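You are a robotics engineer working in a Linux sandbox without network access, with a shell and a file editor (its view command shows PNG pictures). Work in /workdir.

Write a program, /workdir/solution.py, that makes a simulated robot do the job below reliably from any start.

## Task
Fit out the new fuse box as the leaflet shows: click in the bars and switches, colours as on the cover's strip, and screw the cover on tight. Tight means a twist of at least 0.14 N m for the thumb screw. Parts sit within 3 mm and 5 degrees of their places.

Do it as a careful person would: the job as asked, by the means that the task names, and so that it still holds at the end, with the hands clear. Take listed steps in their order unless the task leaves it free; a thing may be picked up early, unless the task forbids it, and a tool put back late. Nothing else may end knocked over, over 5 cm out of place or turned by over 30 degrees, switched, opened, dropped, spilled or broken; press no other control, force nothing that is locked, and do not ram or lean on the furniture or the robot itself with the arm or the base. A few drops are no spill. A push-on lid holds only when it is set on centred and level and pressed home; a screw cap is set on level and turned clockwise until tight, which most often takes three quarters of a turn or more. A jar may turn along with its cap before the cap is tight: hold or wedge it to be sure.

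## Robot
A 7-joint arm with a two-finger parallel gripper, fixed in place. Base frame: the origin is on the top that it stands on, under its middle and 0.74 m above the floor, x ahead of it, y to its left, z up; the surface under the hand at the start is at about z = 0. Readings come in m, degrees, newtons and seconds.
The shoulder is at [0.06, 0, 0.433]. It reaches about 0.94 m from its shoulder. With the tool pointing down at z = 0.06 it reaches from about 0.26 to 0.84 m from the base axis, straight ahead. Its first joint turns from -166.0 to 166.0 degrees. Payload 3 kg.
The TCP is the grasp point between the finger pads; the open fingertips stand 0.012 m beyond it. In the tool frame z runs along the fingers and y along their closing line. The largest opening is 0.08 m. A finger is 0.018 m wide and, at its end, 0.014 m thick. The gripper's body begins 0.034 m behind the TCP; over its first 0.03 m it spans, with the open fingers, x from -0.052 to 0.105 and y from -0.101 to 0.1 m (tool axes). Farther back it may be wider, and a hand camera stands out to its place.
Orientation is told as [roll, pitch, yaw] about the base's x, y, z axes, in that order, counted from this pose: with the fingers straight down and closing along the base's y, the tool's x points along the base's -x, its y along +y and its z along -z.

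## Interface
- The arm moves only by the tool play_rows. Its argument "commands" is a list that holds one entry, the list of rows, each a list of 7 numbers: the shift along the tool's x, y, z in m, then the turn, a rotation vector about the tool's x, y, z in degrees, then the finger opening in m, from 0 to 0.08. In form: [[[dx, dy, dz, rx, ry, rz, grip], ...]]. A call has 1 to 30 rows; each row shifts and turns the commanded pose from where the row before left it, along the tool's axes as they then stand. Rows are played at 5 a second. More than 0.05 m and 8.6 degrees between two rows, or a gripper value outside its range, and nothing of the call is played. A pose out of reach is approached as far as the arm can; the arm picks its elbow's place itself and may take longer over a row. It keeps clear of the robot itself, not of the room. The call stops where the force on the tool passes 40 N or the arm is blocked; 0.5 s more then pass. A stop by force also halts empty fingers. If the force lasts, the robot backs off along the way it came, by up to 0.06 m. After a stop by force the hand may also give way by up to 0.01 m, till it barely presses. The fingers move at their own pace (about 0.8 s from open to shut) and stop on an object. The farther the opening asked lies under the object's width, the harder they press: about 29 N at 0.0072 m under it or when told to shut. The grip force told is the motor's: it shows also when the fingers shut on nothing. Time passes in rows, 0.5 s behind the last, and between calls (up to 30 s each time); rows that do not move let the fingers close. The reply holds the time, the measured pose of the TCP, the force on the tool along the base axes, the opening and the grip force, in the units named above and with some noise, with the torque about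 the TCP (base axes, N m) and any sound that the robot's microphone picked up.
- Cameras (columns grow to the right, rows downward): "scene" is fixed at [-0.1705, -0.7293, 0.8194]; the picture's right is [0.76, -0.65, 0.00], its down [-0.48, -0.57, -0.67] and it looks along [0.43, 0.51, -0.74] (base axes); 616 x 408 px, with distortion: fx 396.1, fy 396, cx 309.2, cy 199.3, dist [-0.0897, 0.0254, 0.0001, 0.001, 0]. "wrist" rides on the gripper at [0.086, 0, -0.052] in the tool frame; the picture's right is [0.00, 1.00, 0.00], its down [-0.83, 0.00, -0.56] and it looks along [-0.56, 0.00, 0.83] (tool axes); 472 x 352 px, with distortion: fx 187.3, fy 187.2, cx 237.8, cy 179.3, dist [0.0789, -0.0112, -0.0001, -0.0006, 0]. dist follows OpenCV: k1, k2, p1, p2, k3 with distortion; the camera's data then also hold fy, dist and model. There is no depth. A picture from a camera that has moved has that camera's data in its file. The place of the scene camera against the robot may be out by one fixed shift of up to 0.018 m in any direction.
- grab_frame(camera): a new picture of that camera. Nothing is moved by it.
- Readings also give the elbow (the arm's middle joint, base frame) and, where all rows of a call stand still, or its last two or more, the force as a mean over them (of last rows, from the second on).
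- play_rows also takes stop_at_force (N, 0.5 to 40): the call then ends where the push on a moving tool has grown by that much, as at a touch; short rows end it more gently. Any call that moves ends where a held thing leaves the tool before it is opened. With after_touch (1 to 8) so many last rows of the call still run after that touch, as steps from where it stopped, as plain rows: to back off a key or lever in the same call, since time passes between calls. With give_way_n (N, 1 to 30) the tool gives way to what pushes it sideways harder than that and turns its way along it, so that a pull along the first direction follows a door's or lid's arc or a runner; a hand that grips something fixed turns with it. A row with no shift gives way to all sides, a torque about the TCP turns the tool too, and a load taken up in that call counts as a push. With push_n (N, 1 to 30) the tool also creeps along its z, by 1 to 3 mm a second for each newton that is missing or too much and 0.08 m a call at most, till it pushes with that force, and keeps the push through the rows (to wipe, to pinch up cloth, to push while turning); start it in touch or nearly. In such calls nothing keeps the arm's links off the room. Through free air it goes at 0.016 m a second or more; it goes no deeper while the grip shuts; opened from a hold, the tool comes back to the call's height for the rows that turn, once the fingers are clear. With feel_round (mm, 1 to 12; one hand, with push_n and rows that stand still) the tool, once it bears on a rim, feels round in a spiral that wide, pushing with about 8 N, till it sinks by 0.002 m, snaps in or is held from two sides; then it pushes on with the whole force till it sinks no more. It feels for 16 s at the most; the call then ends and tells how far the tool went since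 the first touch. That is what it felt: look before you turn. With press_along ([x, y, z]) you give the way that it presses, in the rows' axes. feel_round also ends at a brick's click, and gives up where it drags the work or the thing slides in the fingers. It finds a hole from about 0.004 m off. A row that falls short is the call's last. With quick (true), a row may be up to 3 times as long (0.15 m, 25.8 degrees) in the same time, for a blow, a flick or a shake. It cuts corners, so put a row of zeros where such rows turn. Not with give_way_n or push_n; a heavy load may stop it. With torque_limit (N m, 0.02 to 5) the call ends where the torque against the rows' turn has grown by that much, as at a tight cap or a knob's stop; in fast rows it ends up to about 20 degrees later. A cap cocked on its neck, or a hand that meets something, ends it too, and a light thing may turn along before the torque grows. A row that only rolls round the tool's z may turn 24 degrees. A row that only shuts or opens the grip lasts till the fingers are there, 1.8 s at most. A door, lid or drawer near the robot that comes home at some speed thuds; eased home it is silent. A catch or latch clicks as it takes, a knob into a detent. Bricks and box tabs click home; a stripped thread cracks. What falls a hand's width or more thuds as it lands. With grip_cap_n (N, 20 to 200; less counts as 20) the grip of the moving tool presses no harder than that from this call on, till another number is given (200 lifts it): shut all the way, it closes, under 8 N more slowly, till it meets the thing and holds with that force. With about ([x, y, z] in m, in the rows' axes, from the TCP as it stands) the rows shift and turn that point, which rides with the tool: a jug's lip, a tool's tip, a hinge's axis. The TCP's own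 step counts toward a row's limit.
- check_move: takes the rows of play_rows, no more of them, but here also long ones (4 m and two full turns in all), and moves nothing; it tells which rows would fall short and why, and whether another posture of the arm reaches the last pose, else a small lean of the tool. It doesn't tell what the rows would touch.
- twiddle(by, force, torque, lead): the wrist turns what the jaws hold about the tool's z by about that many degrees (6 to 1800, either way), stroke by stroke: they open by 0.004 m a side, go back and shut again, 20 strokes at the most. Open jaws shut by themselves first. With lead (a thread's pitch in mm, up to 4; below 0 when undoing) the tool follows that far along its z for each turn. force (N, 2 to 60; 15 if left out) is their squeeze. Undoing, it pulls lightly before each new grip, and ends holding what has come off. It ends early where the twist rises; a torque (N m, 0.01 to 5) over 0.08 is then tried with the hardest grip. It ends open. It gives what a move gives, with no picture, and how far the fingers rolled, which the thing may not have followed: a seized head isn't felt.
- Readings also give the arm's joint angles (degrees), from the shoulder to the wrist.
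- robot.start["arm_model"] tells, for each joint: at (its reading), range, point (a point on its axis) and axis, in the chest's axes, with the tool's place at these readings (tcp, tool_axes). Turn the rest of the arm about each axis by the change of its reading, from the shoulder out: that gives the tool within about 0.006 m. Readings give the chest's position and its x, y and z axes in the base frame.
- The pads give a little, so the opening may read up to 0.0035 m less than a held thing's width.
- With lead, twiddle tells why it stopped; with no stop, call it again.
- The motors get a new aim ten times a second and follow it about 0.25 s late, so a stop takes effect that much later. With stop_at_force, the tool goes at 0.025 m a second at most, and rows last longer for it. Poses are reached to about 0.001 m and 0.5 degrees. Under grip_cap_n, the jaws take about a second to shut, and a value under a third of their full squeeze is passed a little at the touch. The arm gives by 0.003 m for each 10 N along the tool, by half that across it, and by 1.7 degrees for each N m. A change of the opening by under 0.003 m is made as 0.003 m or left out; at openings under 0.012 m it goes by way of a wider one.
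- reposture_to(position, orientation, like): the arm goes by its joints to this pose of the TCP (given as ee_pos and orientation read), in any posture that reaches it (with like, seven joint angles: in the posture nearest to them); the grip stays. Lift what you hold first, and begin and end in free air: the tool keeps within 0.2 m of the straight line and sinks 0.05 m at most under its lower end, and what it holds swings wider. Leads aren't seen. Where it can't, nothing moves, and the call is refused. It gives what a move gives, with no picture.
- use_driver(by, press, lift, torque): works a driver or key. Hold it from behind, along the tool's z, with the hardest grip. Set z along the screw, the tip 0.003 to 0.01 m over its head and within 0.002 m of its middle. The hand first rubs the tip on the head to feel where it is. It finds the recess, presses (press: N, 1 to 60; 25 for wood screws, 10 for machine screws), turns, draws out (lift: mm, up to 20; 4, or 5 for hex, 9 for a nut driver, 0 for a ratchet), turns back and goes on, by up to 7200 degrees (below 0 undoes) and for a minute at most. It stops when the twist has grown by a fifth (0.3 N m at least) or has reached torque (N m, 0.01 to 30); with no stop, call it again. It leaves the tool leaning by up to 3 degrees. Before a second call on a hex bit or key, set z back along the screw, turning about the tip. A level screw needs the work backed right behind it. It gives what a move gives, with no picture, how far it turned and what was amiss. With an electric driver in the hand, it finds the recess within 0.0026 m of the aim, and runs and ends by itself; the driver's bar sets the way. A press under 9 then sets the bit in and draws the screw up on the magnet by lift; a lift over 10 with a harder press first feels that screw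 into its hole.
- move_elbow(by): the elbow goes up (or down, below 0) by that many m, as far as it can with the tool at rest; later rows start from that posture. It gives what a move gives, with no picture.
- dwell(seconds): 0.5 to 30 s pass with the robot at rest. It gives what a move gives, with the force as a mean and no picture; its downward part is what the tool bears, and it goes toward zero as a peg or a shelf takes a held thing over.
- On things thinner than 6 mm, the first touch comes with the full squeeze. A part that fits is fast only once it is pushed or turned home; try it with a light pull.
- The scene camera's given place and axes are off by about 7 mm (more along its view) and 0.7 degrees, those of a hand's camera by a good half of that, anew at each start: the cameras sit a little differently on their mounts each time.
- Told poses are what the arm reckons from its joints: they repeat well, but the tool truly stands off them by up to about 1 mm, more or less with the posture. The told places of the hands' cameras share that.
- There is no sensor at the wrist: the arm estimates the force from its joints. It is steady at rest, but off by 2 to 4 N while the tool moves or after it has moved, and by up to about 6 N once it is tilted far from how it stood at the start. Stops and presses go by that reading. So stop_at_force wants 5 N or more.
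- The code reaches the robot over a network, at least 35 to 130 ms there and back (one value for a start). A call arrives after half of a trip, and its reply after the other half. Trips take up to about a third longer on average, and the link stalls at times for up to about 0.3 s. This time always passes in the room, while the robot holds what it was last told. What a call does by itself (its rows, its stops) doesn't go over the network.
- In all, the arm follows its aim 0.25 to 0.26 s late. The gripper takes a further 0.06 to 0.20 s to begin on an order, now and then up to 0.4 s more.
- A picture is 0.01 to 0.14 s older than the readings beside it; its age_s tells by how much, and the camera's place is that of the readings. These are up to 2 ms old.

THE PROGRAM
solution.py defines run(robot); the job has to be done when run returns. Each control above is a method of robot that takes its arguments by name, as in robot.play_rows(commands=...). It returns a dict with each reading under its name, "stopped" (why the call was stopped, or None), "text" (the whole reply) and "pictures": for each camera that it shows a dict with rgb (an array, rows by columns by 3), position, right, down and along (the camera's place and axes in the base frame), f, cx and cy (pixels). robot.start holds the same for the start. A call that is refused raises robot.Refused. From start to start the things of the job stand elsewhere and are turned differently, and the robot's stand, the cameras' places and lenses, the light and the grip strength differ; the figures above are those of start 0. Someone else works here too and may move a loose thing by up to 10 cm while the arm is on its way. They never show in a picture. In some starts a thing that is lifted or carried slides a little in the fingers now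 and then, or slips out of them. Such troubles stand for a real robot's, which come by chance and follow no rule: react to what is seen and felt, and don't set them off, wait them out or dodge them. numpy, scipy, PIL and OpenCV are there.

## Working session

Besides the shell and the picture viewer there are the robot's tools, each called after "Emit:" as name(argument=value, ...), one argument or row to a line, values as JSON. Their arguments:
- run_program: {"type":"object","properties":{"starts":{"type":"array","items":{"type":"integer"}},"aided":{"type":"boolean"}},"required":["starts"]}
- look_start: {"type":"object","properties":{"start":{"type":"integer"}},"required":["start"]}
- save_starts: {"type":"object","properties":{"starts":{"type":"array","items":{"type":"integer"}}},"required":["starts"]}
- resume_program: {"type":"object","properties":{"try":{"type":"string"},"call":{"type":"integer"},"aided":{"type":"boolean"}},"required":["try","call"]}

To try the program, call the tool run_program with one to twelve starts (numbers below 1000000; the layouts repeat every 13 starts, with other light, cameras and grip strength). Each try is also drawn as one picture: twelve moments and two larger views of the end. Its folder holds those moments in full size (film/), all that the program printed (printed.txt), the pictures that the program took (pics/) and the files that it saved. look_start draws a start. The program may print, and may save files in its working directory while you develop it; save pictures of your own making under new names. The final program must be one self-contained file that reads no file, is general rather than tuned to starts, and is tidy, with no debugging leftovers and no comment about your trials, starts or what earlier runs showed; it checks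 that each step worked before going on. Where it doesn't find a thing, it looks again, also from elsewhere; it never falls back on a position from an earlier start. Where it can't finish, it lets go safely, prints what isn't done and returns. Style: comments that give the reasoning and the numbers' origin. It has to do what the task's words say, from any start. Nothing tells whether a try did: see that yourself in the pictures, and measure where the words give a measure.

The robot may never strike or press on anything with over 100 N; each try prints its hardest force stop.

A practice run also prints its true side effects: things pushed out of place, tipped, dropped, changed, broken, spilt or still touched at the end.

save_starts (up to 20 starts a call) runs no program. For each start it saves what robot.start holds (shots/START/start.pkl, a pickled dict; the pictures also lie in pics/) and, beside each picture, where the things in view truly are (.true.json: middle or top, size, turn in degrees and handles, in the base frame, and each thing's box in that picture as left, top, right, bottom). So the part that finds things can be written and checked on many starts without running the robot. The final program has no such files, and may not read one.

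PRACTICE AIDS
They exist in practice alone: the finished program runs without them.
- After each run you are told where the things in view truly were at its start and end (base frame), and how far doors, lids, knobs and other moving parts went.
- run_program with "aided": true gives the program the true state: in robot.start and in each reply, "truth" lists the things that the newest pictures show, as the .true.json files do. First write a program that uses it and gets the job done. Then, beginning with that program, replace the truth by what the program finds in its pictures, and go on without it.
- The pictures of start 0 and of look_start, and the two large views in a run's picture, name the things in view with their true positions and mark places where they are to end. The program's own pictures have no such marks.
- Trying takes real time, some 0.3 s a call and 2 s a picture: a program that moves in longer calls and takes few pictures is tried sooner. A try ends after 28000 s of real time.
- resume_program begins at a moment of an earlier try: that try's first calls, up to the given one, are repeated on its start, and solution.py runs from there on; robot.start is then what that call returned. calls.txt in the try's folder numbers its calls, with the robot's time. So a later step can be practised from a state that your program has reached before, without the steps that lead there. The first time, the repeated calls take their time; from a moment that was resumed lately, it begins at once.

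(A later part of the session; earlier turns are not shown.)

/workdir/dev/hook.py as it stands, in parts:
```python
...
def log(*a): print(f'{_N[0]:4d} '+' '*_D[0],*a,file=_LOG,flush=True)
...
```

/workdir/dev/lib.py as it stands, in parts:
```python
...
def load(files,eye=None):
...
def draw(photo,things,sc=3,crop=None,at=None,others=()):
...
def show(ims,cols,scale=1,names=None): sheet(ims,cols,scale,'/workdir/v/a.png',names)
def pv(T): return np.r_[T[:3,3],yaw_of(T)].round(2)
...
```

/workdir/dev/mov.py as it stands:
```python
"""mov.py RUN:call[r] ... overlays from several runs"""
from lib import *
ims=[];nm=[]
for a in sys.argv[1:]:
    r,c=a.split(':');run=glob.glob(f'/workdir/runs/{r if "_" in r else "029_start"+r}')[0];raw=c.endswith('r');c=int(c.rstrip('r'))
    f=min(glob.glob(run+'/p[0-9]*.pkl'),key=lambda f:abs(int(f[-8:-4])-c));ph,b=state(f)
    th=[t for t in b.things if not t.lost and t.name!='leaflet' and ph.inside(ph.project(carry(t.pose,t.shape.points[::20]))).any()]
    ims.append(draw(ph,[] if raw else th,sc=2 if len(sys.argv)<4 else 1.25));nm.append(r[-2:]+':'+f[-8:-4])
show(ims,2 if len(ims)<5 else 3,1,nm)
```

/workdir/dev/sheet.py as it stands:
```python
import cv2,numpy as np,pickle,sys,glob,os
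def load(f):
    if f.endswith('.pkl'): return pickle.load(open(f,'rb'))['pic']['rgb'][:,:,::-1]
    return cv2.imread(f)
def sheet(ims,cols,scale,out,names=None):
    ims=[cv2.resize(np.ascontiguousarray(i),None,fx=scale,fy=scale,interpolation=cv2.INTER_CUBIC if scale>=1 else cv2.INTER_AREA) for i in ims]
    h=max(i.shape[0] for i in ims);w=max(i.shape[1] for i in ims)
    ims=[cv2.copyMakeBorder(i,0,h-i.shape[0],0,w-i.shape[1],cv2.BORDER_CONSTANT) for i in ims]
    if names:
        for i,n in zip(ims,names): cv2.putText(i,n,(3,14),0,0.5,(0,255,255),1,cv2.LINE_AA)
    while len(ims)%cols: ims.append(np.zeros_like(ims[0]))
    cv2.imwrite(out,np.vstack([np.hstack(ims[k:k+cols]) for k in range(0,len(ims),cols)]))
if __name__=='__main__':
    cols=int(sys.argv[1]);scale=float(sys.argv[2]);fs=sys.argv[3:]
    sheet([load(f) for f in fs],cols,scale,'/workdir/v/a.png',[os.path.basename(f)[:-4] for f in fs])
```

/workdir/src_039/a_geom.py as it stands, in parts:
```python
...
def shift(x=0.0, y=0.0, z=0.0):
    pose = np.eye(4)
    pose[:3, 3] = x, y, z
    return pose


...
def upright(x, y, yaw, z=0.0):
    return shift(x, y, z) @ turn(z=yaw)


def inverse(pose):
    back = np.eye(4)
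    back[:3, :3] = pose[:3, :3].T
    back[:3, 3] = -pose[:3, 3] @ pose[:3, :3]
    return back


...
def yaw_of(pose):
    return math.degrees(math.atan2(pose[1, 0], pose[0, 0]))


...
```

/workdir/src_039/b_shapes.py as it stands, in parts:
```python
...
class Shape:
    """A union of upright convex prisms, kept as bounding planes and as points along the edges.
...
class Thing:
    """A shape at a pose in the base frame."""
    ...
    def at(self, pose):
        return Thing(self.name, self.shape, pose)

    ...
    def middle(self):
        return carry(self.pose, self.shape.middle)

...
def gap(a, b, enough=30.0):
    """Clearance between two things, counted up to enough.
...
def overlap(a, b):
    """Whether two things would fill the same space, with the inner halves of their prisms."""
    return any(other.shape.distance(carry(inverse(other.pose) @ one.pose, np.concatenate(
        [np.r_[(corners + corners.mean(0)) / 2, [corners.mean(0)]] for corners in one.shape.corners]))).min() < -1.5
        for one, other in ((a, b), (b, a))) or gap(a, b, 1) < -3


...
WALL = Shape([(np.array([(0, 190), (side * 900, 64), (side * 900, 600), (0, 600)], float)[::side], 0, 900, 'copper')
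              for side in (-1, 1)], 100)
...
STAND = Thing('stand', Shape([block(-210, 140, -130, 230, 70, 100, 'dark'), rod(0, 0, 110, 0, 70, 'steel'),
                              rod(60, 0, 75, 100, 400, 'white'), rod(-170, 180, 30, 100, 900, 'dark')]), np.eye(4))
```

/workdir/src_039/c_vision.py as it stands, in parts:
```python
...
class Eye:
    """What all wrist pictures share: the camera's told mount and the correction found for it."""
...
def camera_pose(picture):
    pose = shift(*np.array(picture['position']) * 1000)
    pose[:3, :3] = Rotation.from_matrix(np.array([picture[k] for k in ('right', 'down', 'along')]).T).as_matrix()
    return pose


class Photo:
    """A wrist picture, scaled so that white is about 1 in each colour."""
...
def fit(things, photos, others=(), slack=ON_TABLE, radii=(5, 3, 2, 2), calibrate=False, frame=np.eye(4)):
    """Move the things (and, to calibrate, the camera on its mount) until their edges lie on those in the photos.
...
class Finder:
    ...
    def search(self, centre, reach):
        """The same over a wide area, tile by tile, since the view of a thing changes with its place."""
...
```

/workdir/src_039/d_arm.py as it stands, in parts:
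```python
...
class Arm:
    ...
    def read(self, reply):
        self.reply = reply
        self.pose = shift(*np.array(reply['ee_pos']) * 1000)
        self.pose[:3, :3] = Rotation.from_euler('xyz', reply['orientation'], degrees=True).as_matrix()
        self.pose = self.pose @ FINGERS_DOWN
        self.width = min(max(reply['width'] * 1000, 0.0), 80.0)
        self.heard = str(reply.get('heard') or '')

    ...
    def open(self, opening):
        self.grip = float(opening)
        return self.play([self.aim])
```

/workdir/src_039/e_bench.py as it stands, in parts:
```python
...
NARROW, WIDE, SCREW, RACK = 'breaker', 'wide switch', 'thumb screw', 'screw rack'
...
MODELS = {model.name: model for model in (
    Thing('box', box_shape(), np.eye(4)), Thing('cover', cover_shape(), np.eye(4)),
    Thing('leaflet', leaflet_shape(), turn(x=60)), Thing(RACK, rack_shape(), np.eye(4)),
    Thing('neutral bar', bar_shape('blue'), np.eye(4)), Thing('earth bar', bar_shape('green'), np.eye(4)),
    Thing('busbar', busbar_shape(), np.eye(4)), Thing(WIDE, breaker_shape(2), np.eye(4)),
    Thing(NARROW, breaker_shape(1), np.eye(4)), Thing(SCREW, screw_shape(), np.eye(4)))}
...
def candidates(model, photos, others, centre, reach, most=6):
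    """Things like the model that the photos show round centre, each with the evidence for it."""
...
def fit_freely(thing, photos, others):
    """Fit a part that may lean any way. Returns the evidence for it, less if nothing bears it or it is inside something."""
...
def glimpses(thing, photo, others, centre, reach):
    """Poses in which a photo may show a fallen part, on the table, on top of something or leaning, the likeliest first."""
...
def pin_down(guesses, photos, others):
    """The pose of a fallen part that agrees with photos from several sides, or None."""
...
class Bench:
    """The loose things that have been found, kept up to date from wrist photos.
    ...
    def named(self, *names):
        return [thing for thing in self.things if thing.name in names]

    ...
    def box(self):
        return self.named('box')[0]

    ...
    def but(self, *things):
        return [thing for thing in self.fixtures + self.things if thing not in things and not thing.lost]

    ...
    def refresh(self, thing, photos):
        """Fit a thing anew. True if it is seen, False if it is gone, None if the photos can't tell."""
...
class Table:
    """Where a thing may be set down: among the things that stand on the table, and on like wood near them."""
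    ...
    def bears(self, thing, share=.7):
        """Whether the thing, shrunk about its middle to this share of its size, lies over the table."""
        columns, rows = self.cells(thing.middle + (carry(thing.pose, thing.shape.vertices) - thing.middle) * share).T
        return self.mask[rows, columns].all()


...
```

```bash
cd /workdir/dev; cat lib.py | head -70; OMP_NUM_THREADS=1 python mov.py 040_start81:282 040_start81:318 040_start81:323 040_start81:329 040_start81:389 040_start81:406 040_start81:440 040_start81:450 040_start81:462
```

```text
"""offline helpers: exec the sources, load saved photos and truth"""
import glob,pickle,json,sys,time,os
_src=''.join(open(f).read() for f in sorted(glob.glob('/workdir/src/[a-z]_*.py')))
open('/tmp/sol_dev.py','w').write(_src)
exec(compile(_src,'/tmp/sol_dev.py','exec'))
np.set_printoptions(precision=2,suppress=True,linewidth=170)
MOUNT=np.eye(4);MOUNT[:3,:3]=Rotation.from_matrix(np.array([[0,1,0],[-.827,0,-.5622],[-.5622,0,.827]]).T).as_matrix();MOUNT[:3,3]=86.5,0,-52
def load(files,eye=None):
    out=[]
    for f in files:
        d=pickle.load(open(f,'rb'))
        if 'pose' not in d:
            d['pose']=shift(*np.array(d['ee'])*1000);d['pose'][:3,:3]=Rotation.from_euler('xyz',d['ori'],degrees=True).as_matrix();d['pose']=d['pose']@FINGERS_DOWN;d['width']*=1000
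        if eye is None: eye=Eye(inverse(d['pose'])@camera_pose(d['pic']))
        p=Photo(d['pic'],eye,d['pose'][:3,3],d['width']);p.name=f.split('/')[-1][:-4];p.d=d;out.append(p)
    return out
def truth(n):
    out=[]
    for t in json.load(open(f'/workdir/shots/{n%13}/pics/000_scene.true.json'))['things']:
        T=upright(t['centre'][0]*1000,t['centre'][1]*1000,t['yaw']);nm=t['name']
        if nm=='back box': out.append(Thing('box',box_shape(),T))
        elif nm=='front cover': out.append(Thing('cover',cover_shape(),T))
        elif nm=='busbar': out.append(Thing(nm,busbar_shape(),T))
        elif nm.endswith(' bar'): out.append(Thing(nm,bar_shape(BAR_SEATS[nm][3]),T))
        elif nm=='thumb screw':
            if not any(o.name==RACK for o in out): out+= [Thing(RACK,rack_shape(),T@shift(25)),Thing(SCREW,screw_shape(),T@shift(0,0,8)),Thing(SCREW,screw_shape(),T@shift(50,0,8))]
        elif nm=='screw rack': pass
        else:
            c={'mains':'red','trip':'purple'}.get(nm.split()[0],nm.split()[0])
            out.append(MODELS[WIDE if c in('red','purple') else NARROW].at(T));out[-1].colour=c
    return out
def draw(photo,things,sc=3,crop=None,at=None,others=()):
    im=cv2.resize(np.ascontiguousarray((photo.image[:,:,::-1]*215).clip(0,255).astype(np.uint8)),None,fx=sc,fy=sc,interpolation=cv2.INTER_CUBIC)
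    for t in things:
        o=Outline(photo,t,[x for x in (*things,*others) if x is not t],spacing=2)
        if not len(o.points): continue
        o.match(2);uv=photo.project(carry(t.pose,o.points))
        for q,s,f,off in zip((uv+.5)*sc-.5,o.strong,o.found,o.offsets):
            cv2.circle(im,(int(q[0]*8),int(q[1]*8)),7,((0,255,0) if f and abs(off)<1 else (0,0,255)) if s else (255,200,0),-1,cv2.LINE_AA,3)
    if crop:
        c=photo.project(things[0].middle if at is None else np.array(at,float))*sc; im=cv2.getRectSubPix(im,(crop,crop) if np.isscalar(crop) else crop,(float(c[0]),float(c[1])))
    return im
from sheet import sheet
def show(ims,cols,scale=1,names=None): sheet(ims,cols,scale,'/workdir/v/a.png',names)
def pv(T): return np.r_[T[:3,3],yaw_of(T)].round(2)
def edge_report(thing,photos,others=(),least=12,thr=.25):
    sh=thing.shape;eid=np.cumsum(np.r_[0,np.diff(sh.ranks)!=1]);key={tuple(p.round(3))+tuple(t.round(2)):e for p,t,e in zip(sh.points,sh.tangents,eid)}
    rows={};bias=[]
    for ph in photos:
        o=Outline(ph,thing,others,spacing=2)
        if not len(o.points): continue
        o.match(3);m,a,_=o.equations()
        for i in np.nonzero(o.weights>.15)[0]:
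            rows.setdefault(key[tuple(o.points[i].round(3))+tuple(o.tangents[i].round(2))],[]).append((*a[i,:3],m[i],o.strong[i]))
            if o.strong[i]: bias.append(m[i]*np.sign(o.change[i].sum()))
    print('bias toward dark px',np.median(bias).round(3))
    for e,r in rows.items():
        r=np.array(r)
        if len(r)<least: continue
        d=np.zeros(3)
        for _ in range(8):
            w=1/(1+((r[:,3]+r[:,:3]@d)/.3)**2);d=-np.linalg.solve(r[:,:3].T@(r[:,:3]*w[:,None])+np.eye(3)*.3,r[:,:3].T@(w*r[:,3]))
        P=sh.points[eid==e]
        if np.linalg.norm(d)>thr: print(P.mean(0),'t',sh.tangents[eid==e][0].round(0),'n',len(r),'S' if r[:,4].mean()>.5 else '-','move',d,'fit',w.mean().round(2))
def state(f):
    """photo + bench as the program had them when it took that photo"""
    d=pickle.load(open(f,'rb'));s=d['state'];eye=Eye(s['mount']);eye.fix=s['fix'];eye.calibrated=True
    ph=load([f],eye)[0];b=Bench()
    for n,p,T,c,l in s['things']:
        t=Thing(n,Shape(p),T);t.lost=l;b.things.append(t)
```

View /workdir/v/a.png

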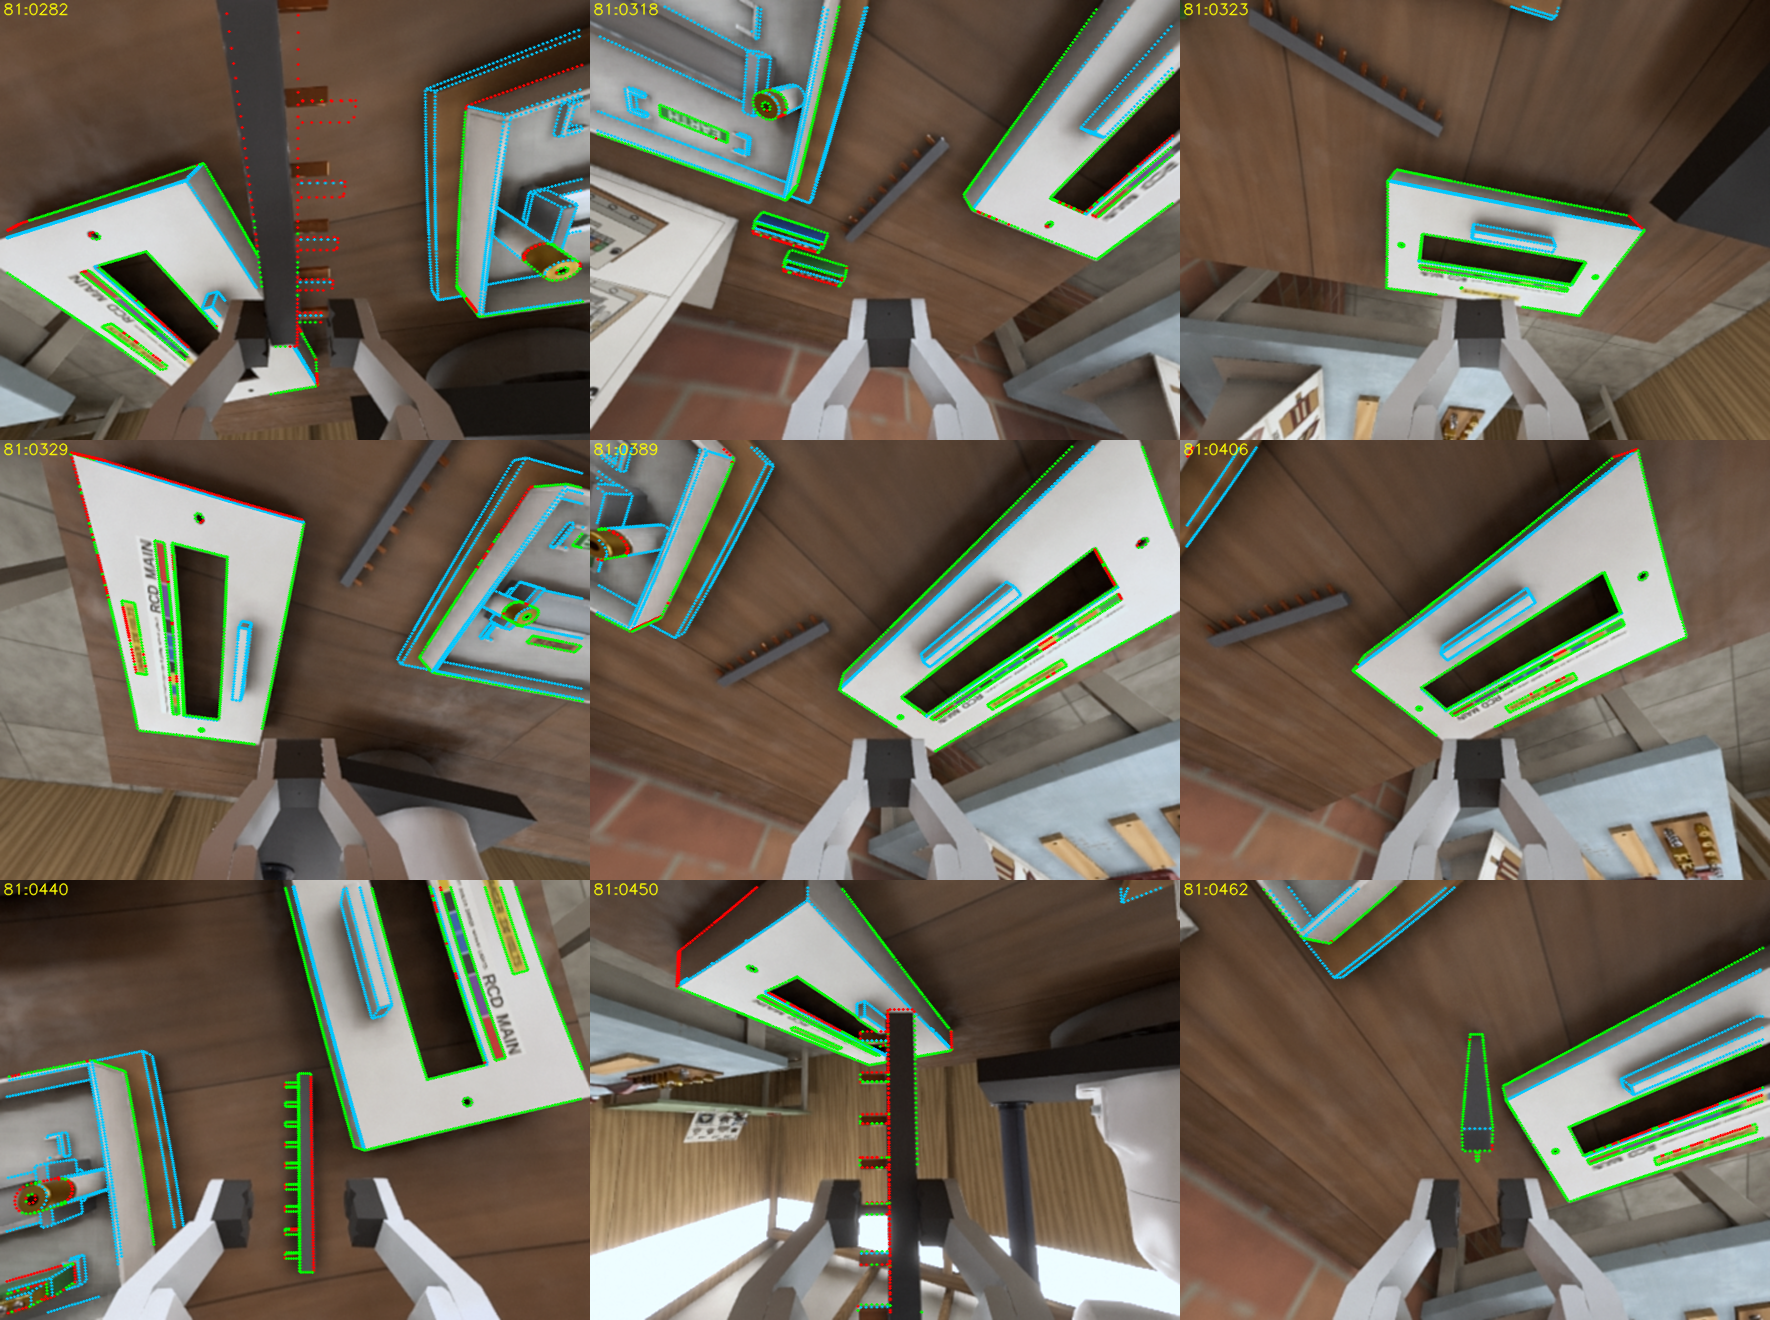

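```bash
cd /workdir; tail -22 runs/040_start81/log.txt | cut -c1-260; python - <<'EOF'
import glob,re
for f in sorted(glob.glob('runs/0[2-4]*/log.txt')):
    L=open(f).read().split('\n')
    for i,l in enumerate(L):
        m=re.search(r'pin \d+ .*-> \(array\((.*?)\), (\[.*?\]), (?:np.float64\()?([-\d.]+)',l)
        if m:
            name=re.search(r'found (.*?)@',L[i+1]); 
            if not name: continue
            name=name.group(1);res='?'
            for k in L[i+2:]:
                if 'TROUBLE' in k and name in k: res=k.split('TROUBLE')[1][:40];break
                if ' grip [' in k: res='gripped';break
            print(f[5:16],name[:8],m.group(3),res,end=' | ')
EOF
```

```text
 447      untwist [-8.5, 16.0, 25.7, 139.6, 28.4, 67.8, -155.8] -> [-4.4, 15.3, 21.7, 139.6, 29.4, 68.4, -156.7]
 450      photo
 450      hold True [0.82, 0.82, 0.36, 0.79, 0.77, 0.79] [ -0.9  11.7  10.7 -86.1  31.3 -31.2]
 452      > play_ro {'stop_at_force': 9} [410.  224.   80.4] F [-2.5, -1.1, -0.3] w 22.0 STOP stopped in row 30: the force on the tool changed by as much as was asked; the commanded pose now lies on the r  
 455  fit_bar busbar
 455   complete [busbar]
 455   grasp busbar@[394.2 219.3  81.  -87.9 -55.  -87.9]   
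 455    NO REACH
 455   make_way busbar@[394.2 219.3  81.  -87.9 -55.  -87.9] [354.7 -30.7  17.5  -0.    0.  -85.9]
 455    set_aside busbar@[394.2 219.3  81.  -87.9 -55.  -87.9] [354.7 -30.7  17.5  -0.    0.  -85.9] []
 455     grasp busbar@[394.2 219.3  81.  -87.9 -55.  -87.9] [[[  48.     0.    24.  -132.7   -0.   121.6],1.20,15.20],[[  47.8    0.    12.1 -137.9   -0.   115.7],12,26],[[  43.7    0.    25.1 -142.8   -0.   109.6],1.20,15.20]] 
 457      untwist [-5.5, 13.7, 22.8, 139.9, 29.4, 69.2, -156.4] -> [-5.6, 14.1, 22.7, 139.6, 29.3, 69.7, -156.5]
 459      untwist [4.5, -5.6, 32.2, 160.7, 1.5, 28.4, -28.8] -> [32.5, -4.8, 2.8, 160.6, -4.2, 28.6, -25.0]
 462      photo
 462      refresh busbar True [(0.93, 87), (0.74, 69), (0.66, 82)] moved [ 0.   0.3  0.1  2.2 -0.  -0. ]
 462      refresh box True [(1.0, 51)] moved [-0.2 -0.1 -0.  -0.  -0.   0. ]
 464      > play_ro {'stop_at_force': 9} [404.2 241.  129.9] F [-0.9, -0.3, -0.9] w 15.1   
 465      shut 2.2
 466      TROUBLE the fingers do not get round the busbar
 467  find_again busbar@[394.6 219.3  81.  -86.4 -56.4 -86.4]
 467   TROUBLE the busbar is nowhere to be seen
 469  END photos 65 cpu 502 clock 1136.9
030_start43 busbar 4.8 gripped | 030_start43 earth ba 3.7 gripped | 030_start43 neutral  4.6 gripped | 030_start43 neutral  3.6 gripped | 030_start43 earth ba 4.5 gripped | 030_start43 earth ba 3.7  there is no way to move the earth bar t | 030_start43 earth ba 3.0  there is no way to move the earth bar t | 030_start43 earth ba 3.5  there is no way to move the earth bar t | 030_start43 earth ba 3.3  there is no way to move the earth bar t | 030_start43 earth ba 3.8  there is no way to move the earth bar t | 030_start43 earth ba 3.6  there is no way to move the earth bar t | 030_start43 earth ba 3.8  there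 is no way to move the earth bar t | 030_start43 earth ba 3.5  there is no way to move the earth bar t | 030_start43 earth ba 3.7  there is no way to move the earth bar t | 030_start43 earth ba 3.8  there is no way to move the earth bar t | 030_start43 wide swi 5.2 gripped | 030_start43 breaker 4.4 gripped | 030_start43 breaker 5.1 gripped | 030_start43 breaker 4.3  there is no way to move the breaker to  | 030_start43 breaker 4.2  there is no way to move the breaker to  | 030_start43 breaker 4.2  there is no way to move the breaker to  | 030_start43 breaker 4.2  there is no way to move the breaker to  | 030_start43 breaker 4.1  there is no way to move the breaker to  | 030_start43 breaker 4.2  there is no way to move the breaker to  | 030_start43 breaker 4.1  there is no way to move the breaker to  | 030_start43 breaker 4.2  there is no way to move the breaker to  | 030_start43 breaker 4.3  there is no way to move the breaker to  | 030_start43 breaker 4.2  there is no way to move the breaker to  | 030_start43 breaker 4.2  there is no way to move the breaker to  | 030_start43 breaker 4.3  there is no way to move the breaker to  | 030_start43 breaker 4.1  there is no way to move the breaker to  | 030_start46 neutral  3.4 gripped | 030_start46 earth ba 3.1 gripped | 030_start46 busbar 4.3 gripped | 030_start46 busbar 4.7 gripped | 030_start46 wide swi 4.8 gripped | 030_start46 wide swi 4.4 gripped | 030_start46 breaker 4.8 gripped | 030_start46 breaker 5.1 gripped | 030_start46 breaker 4.9 gripped | 030_start46 thumb sc 1.8 gripped | 030_start46 thumb sc 2.3  the fingers do not get round the thumb  | 030_start46 thumb sc 2.2 gripped | 030_start46 thumb sc 2.0 gripped | 030_start46 thumb sc 2.1 gripped | 030_start46 thumb sc 2.3 gripped | 030_start46 thumb sc 2.7 gripped |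 030_start46 thumb sc 2.7 gripped | 031_start51 breaker 5.1 gripped | 031_start52 breaker 4.5 gripped | 031_start53 breaker 5.1 gripped | 031_start55 busbar 5.0 gripped | 031_start55 busbar 4.8 gripped | 031_start56 wide swi 5.3 gripped | 031_start57 breaker 2.7 gripped | 031_start58 wide swi 4.6 gripped | 031_start61 wide swi 5.3 gripped | 034_start63 breaker 4.5 gripped | 034_start63 breaker 5.2 gripped | 034_start63 breaker 4.5  the fingers do not get round the breake | 034_start63 breaker 4.9  the fingers do not get round the breake | 034_start63 breaker 4.2 gripped | 034_start63 breaker 4.4 gripped | 034_start63 cover 5.0  there is no room to move the cover | 034_start64 breaker 5.1 gripped | 034_start66 breaker 5.2 gripped | 034_start68 wide swi 3.1  the fingers do not get round the wide s | 034_start68 wide swi 3.8 gripped | 034_start68 wide swi 5.1 gripped | 034_start68 breaker 4.9 gripped | 034_start70 wide swi 4.7 gripped | 034_start72 busbar 4.6 gripped | 034_start72 breaker 4.8 gripped | 034_start72 breaker 5.2 gripped | 036_start63 cover 4.8  there is no room to move the cover | 037_start67 neutral  3.2 gripped | 037_start71 earth ba 4.0  the fingers do not get round the earth  | 037_start71 earth ba 4.1 gripped | 037_start71 busbar 3.9  there is no way to move the busbar to a | 037_start71 busbar 4.2  there is no way to move the busbar to a | 037_start71 busbar 3.9  there is no way to move the busbar to a | 037_start71 busbar 4.0  there is no way to move the busbar to a | 037_start71 busbar 4.1  there is no way to move the busbar to a | 037_start71 busbar 3.9  there is no way to move the busbar to a | 037_start71 busbar 4.2  there is no way to move the busbar to a | 037_start71 busbar 4.1  there is no way to move the busbar to a | 037_start71 busbar 3.9  there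 is no way to move the busbar to a | 037_start71 busbar 4.1  there is no way to move the busbar to a | 037_start71 busbar 4.1  there is no way to move the busbar to a | 037_start71 busbar 4.1  there is no way to move the busbar to a | 037_start71 busbar 4.1  there is no way to move the busbar to a | 038_start67 wide swi 5.1 gripped | 040_start81 busbar 4.6  there is no way to move the busbar to a | 040_start81 busbar 4.8  there is no way to move the busbar to a | 040_start81 busbar 4.6 gripped | 040_start81 busbar 4.5 gripped | 040_start81 busbar 0.0 gripped | 040_start81 busbar 0.0  there is no way to move the busbar to a | 040_start81 busbar 4.5 gripped | 040_start83 wide swi 5.2 gripped | 
```

```bash
cd /workdir/dev; cat >> lib.py <<'EOF'
def pic(run,n):
    j=json.load(open(f'/workdir/runs/{run}/pics/{n:03d}_wrist.json'));j['rgb']=cv2.imread(f'/workdir/runs/{run}/pics/{n:03d}_wrist.png')[:,:,::-1].copy();return j
def picphoto(run,n,eye,opening=0):
    j=pic(run,n);p=Photo(j,eye,(camera_pose(j)@inverse(eye.mount))[:3,3],opening);p.name=str(n);return p
def picnums(run): return [int(os.path.basename(f)[:3]) for f in sorted(glob.glob(f'/workdir/runs/{run}/pics/*_wrist.json'))][1:]
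def laststate(run,k=None):
    f=sorted(glob.glob(f'/workdir/runs/{run}/s[0-9]*.pkl'));s=pickle.load(open(f[-1] if k is None else f[k],'rb'))
    eye=Eye(s['mount']);eye.fix=s['fix'];eye.calibrated=True;b=Bench();b.wanted=s['wanted']
    for n,p,T,c,l in s['things']:
        t=Thing(n,Shape(p),T);t.lost=l;t.colours=c;b.things.append(t)
    back=next((l.pose for l in b.named('leaflet')),b.box.pose@shift(y=220));b.fixtures=[STAND,Thing('wall',WALL,upright(*back[:2,3],yaw_of(back)))]
    tb=Table.__new__(Table);tb.grid,tb.mask=s['table']
    return eye,b,tb
EOF
cat > t60.py <<'EOF'
from lib import *
eye,b,tb=laststate('040_start81',1)
ph=[picphoto('039_start81',n,eye) for n in picnums('039_start81')[:13]]
b.things=b.named('box','cover','leaflet')
for name in ('neutral bar','earth bar','busbar'):
    for s,t in candidates(MODELS[name],ph,b.but(),b.box.middle,620,9): print(name,round(s,2),pv(t.pose))
ims=[cv2.imread(f'/workdir/runs/039_start81/pics/{n:03d}_wrist.png') for n in picnums('039_start81')[:18]]
show(ims,4,.9,[str(n) for n in picnums('039_start81')[:18]])
EOF
cat > t61.py <<'EOF'
from lib import *
eye,b,tb=laststate('040_start80',11)
print([(t.name,t.shape.prisms[5][3] if t.name==NARROW else '',pv(t.pose)) for t in b.things])
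run='039_start80';p0,p1,p2=[picphoto(run,n,eye) for n in (378,383,390)]
b.box.pose=shift(0,3)@b.box.pose;fit([b.box],[p1,p2],[]);print(pv(b.box.pose))
thing=min(b.named(NARROW),key=lambda t:np.linalg.norm(t.middle[:2]-(277,-49)));others=b.but(thing)
g=[x for x in glimpses(thing,p0,others,thing.middle*(1,1,0),170) if tb.bears(x,0)]
for x in g[:8]: print(x.middle,x.pose[2,:3],round(fit_freely(x.at(x.pose),[p0],others),2))
place=g[0].middle;near=[x for x in g if np.linalg.norm(x.middle-place)<45][:4]+[x for one in (p1,p2) for x in glimpses(thing,one,others,place,40)[:4]]
pose=pin_down(near,[p0,p1,p2],others)
if pose is not None:
    t=thing.at(pose);print('pin',t.middle,pose[2,:3],fit_freely(t.at(pose),[p0,p1,p2],others),gap(t,b.box),overlap(t,b.box))
    sheet([draw(p,[t],2,others=others) for p in (p0,p1,p2)],2,1,'/workdir/v/b.png',None)
EOF
export OMP_NUM_THREADS=1; python t60.py > /tmp/o60 2>&1 & python t61.py; wait; cat /tmp/o60
```

```text
[('box', '', array([ 537.08,  211.16,    0.06, -140.21])), ('cover', '', array([ 737.92,  525.79,   -0.02, -113.77])), ('leaflet', '', array([ 781.11,   30.64,    0.01, -132.06])), ('screw rack', '', array([604.93, -48.11,  -0.  ,  40.07])), ('breaker', 'blue', array([ 221.94, -124.25,   -0.01, -105.34])), ('breaker', 'black', array([ 276.68,  -48.9 ,   -0.  , -131.56])), ('breaker', 'green', array([ 323.04,   -7.32,   -0.01, -122.47])), ('breaker', 'orange', array([ 334.45, -135.6 ,   -0.01, -139.65])), ('breaker', 'yellow', array([ 389.66,  -99.29,   -0.01, -143.65])), ('thumb screw', '', array([585.38, -64.78,   8.  ,  41.82])), ('thumb screw', '', array([623.64, -32.78,   8.  ,  40.44]))]
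[ 535.99  213.43    0.05 -139.65]
[542.27 119.3   48.87] [ 0.1  -0.01  0.99] 0.0
[544.12 121.65  46.49] [-0.07  0.08  0.99] 0.0
neutral bar 2.76 [  27.23 -832.75   -0.     71.59]
neutral bar 2.57 [  25.74 -836.99   -0.   -108.8 ]
neutral bar 2.52 [498.58  62.32   0.    72.43]
neutral bar 2.52 [ 498.58   62.32    0.   -107.57]
neutral bar 2.46 [498.58  62.31   0.    72.42]
neutral bar 2.46 [ 498.58   62.31    0.   -107.58]
earth bar 3.48 [421.06 -12.     0.    62.12]
earth bar 3.48 [ 421.06  -12.      0.   -117.88]
busbar 3.11 [ 426.1 -162.3    0.    74.4]
busbar 3.11 [ 426.1 -162.3    0.  -105.6]
```

View /workdir/v/a.png

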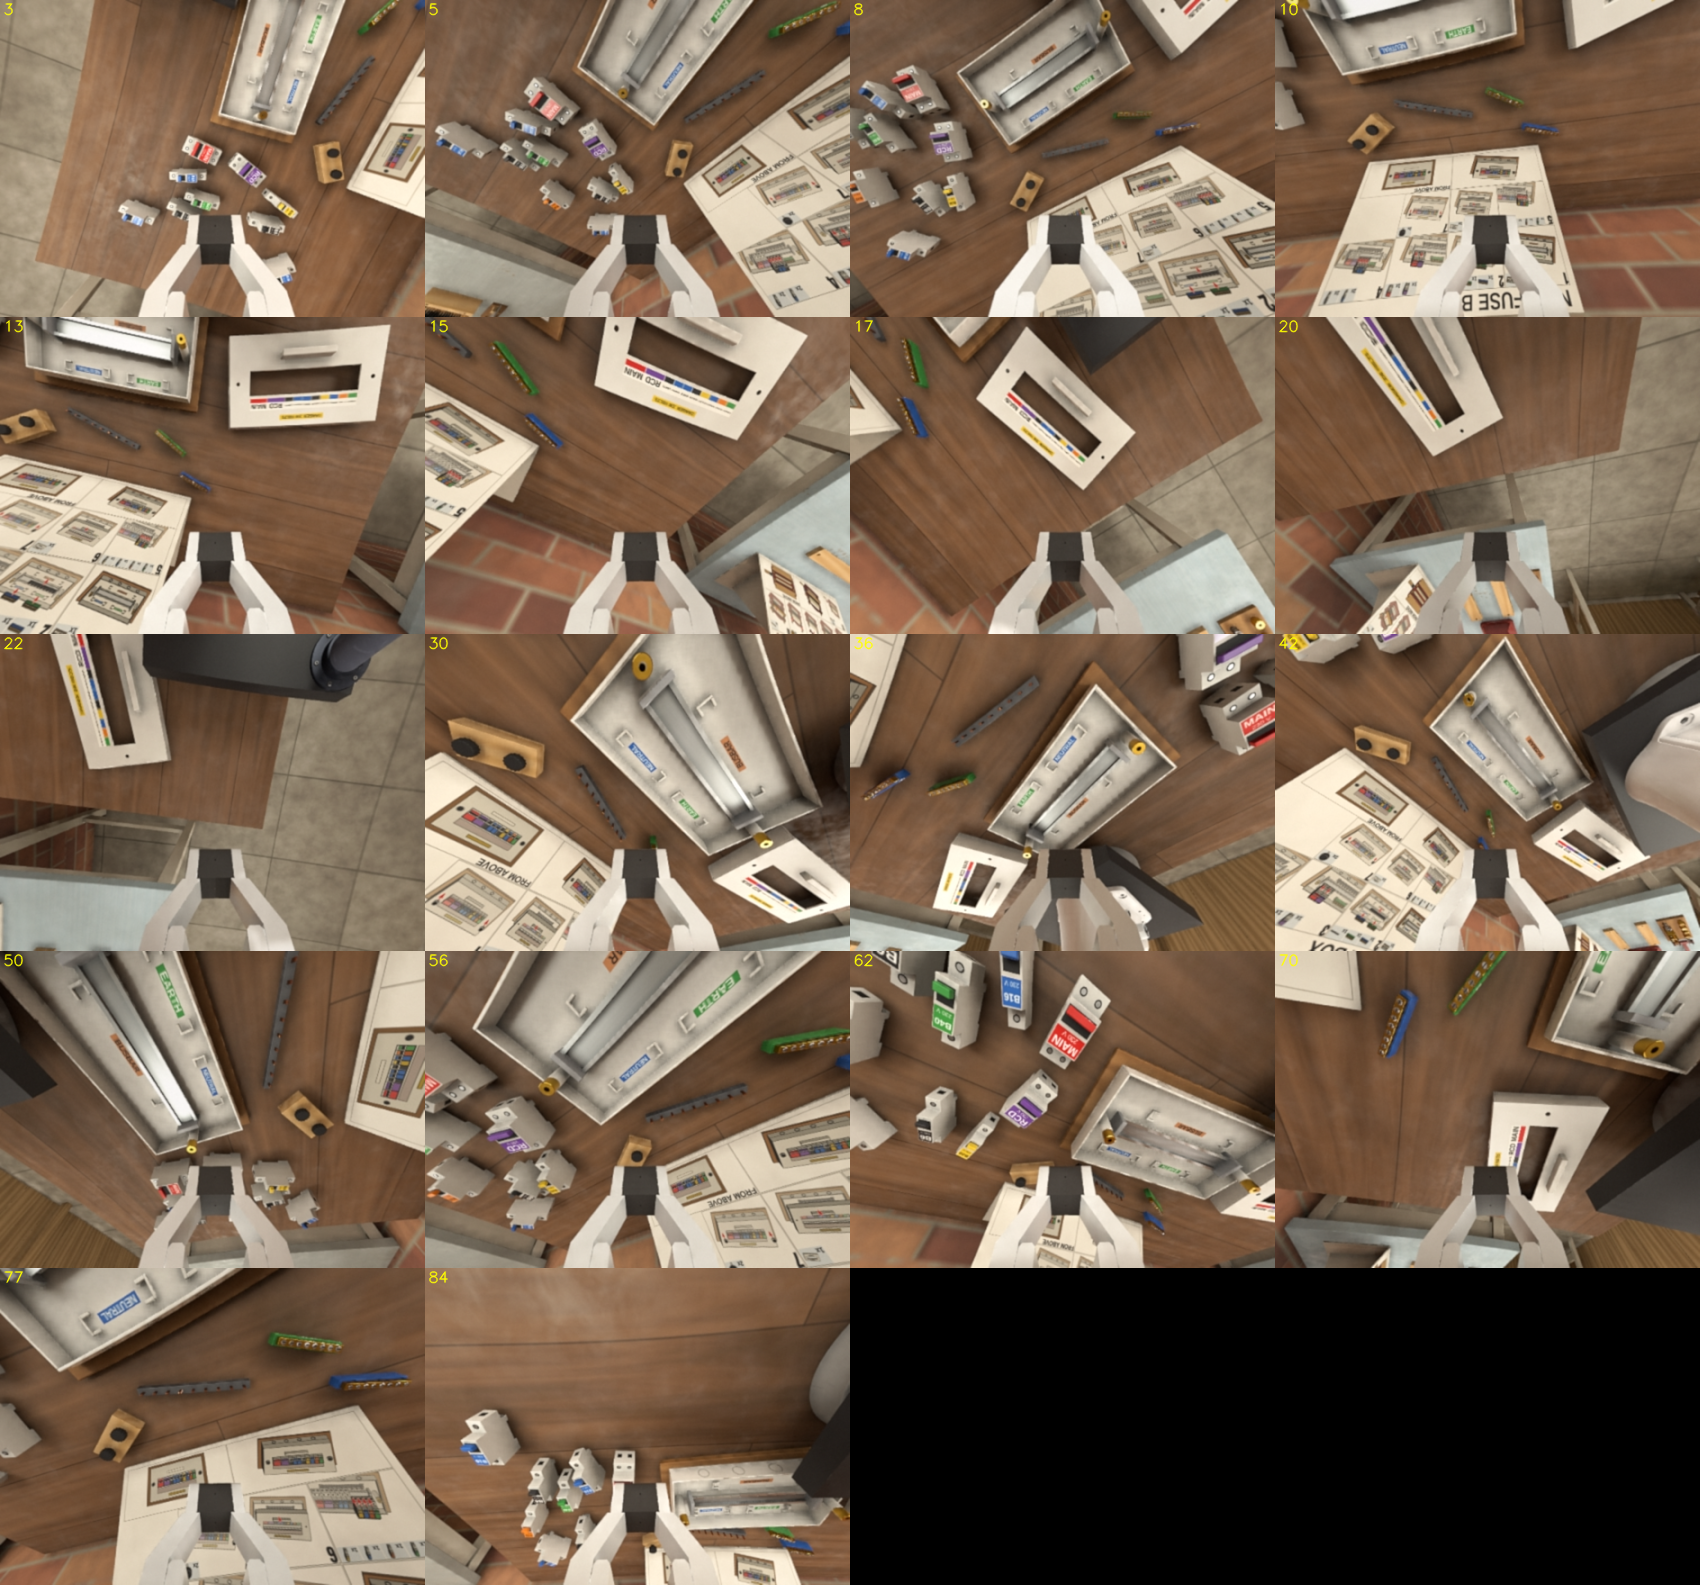

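```bash
cd /workdir/dev; cat > t62.py <<'EOF'
from lib import *
eye,b,tb=laststate('040_start83',2)
def near(n,x,y): return min(b.named(n),key=lambda t:np.linalg.norm(t.middle[:2]-(x,y)))
b.box.pose=upright(251,-300,-97);near(WIDE,149,-389).pose=upright(89,-390,-12);near(WIDE,253,-392).pose=upright(432,-392,-103);near(NARROW,222,-455).pose=upright(223,-575,-103)
run='039_start83';pg=picphoto(run,159,eye,61);p0,p1,p2=[picphoto(run,n,eye) for n in (171,178,183)]
thing=near(NARROW,399,-491);print(pv(thing.pose));thing.lost=True
for o in b.but(thing,*b.tall):
    if gap(o,thing,121)<120: T=o.pose;r=b.refresh(o,[p0]);print(o.name,pv(T),r,pv(o.pose))
others=b.but(thing)
g=[x for x in glimpses(thing,p0,others,thing.middle*(1,1,0),170) if tb.bears(x,0)]
for x in g[:8]: print(x.middle,x.pose[2,:3],round(fit_freely(x.at(x.pose),[p0],others),2))
ims=[draw(p0,[g[0]],2,others=others)]
place=g[0].middle;nr=[x for x in g if np.linalg.norm(x.middle-place)<45][:4]+[x for one in (p1,p2) for x in glimpses(thing,one,others,place,40)[:4]]
pose=pin_down(nr,[p0,p1,p2],others)
if pose is not None:
    t=thing.at(pose);print('pin',t.middle,pose[2,:3],pv(pose),fit_freely(t.at(pose),[p0,p1,p2],others),gap(t,b.box),overlap(t,b.box))
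    ims=[draw(p,[t],2,others=others) for p in (p0,p1,p2)]
t=thing.at(upright(409,-477,-97));print('true',fit_freely(t,[p0,p1,p2],others),[fit_freely(t.at(t.pose),[p],others) for p in (p0,p1,p2)],t.middle)
ims.append(draw(picphoto(run,206,eye,61),[t],2,others=others))
show(ims,2,1)
EOF
OMP_NUM_THREADS=1 python t62.py; sed -n 135,200p ../runs/039_start83/calls.txt | awk '{printf "%s:%s:%s ", $1,$2,substr($4,1,5)}'
```

```text
[ 397.86 -491.04   -0.    -87.23]
box [ 251. -300.    0.  -97.] True [ 251.33 -299.4    -0.    -97.63]
breaker [ 234.55 -620.49   -0.   -104.84] True [ 235.67 -619.95   -0.   -105.46]
breaker [ 420.96 -601.47   -0.   -121.01] True [ 421.08 -601.26   -0.   -121.28]
wide switch [ 432. -392.    0. -103.] True [ 431.58 -391.98   -0.   -102.79]
breaker [ 308.97 -531.64   -0.    -86.85] True [ 309.71 -531.35   -0.    -86.57]
breaker [ 406.86 -444.22   -0.   -101.92] True [ 407.51 -444.16   -0.   -101.59]
breaker [ 209.56 -507.49   -0.    -91.32] True [ 210.49 -507.48   -0.    -90.74]
breaker [ 223. -575.    0. -103.] True [ 222.68 -573.8    -0.   -103.54]
[ 314.72 -397.24   66.18] [ 0.03 -0.06 -1.  ] 5.35
[ 315.34 -402.74   80.44] [-0.   -1.    0.01] 4.46
[ 313.42 -402.91   63.43] [-0.02  1.    0.02] 1.03
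[ 420.81 -567.01   82.79] [ 0.24 -0.97  0.11] 0.77
[ 306.75 -417.45   52.47] [ 0.11 -0.99 -0.12] 0.0
pin [ 310.89 -429.52   60.06] [-0.02  1.   -0.01] [ 315.54 -395.08   60.35   -7.67] 2.8352088176266705 -2.617349624633789 True
true 4.783033419023136 [np.float64(4.9416662479494144), np.float64(4.726923076923077), np.float64(4.802173913043478)] [ 407.75 -476.28   34.47]
135:289.1:grab_ 136:290.8:play_ 137:295.0:play_ 138:296.6:play_ 139:297.9:play_ 140:299.4:play_ 141:300.2:play_ 142:301.4:play_ 143:302.8:play_ 144:302.9:check 145:304.2:play_ 146:304.3:grab_ 147:325.9:play_ 148:328.2:play_ 149:329.7:repos 150:329.8:check 151:331.0:play_ 152:331.2:grab_ 153:332.4:play_ 154:335.2:play_ 155:335.3:check 156:336.6:play_ 157:336.7:grab_ 158:362.2:play_ 159:367.4:play_ 160:368.4:repos 161:368.5:check 162:370.2:play_ 163:370.3:grab_ 164:372.1:play_ 165:376.5:check 166:378.3:play_ 167:380.4:repos 168:382.3:repos 169:382.4:grab_ 170:384.1:play_ 171:390.6:play_ 172:391.7:repos 173:393.9:play_ 174:395.4:repos 175:396.2:repos 176:396.3:check 177:397.6:play_ 178:397.7:grab_ 179:399.0:play_ 180:403.2:play_ 181:404.7:play_ 182:406.4:play_ 183:407.2:repos 184:408.1:play_ 185:408.9:repos 186:409.0:check 187:410.2:play_ 188:410.4:grab_ 189:411.4:play_ 190:415.1:play_ 191:416.3:play_ 192:416.4:check 193:418.1:play_ 194:418.2:grab_ 195:419.2:play_ 196:422.9:play_ 197:424.2:play_ 198:424.3:check 199:425.9:play_ 200:426.0:grab_ 
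```

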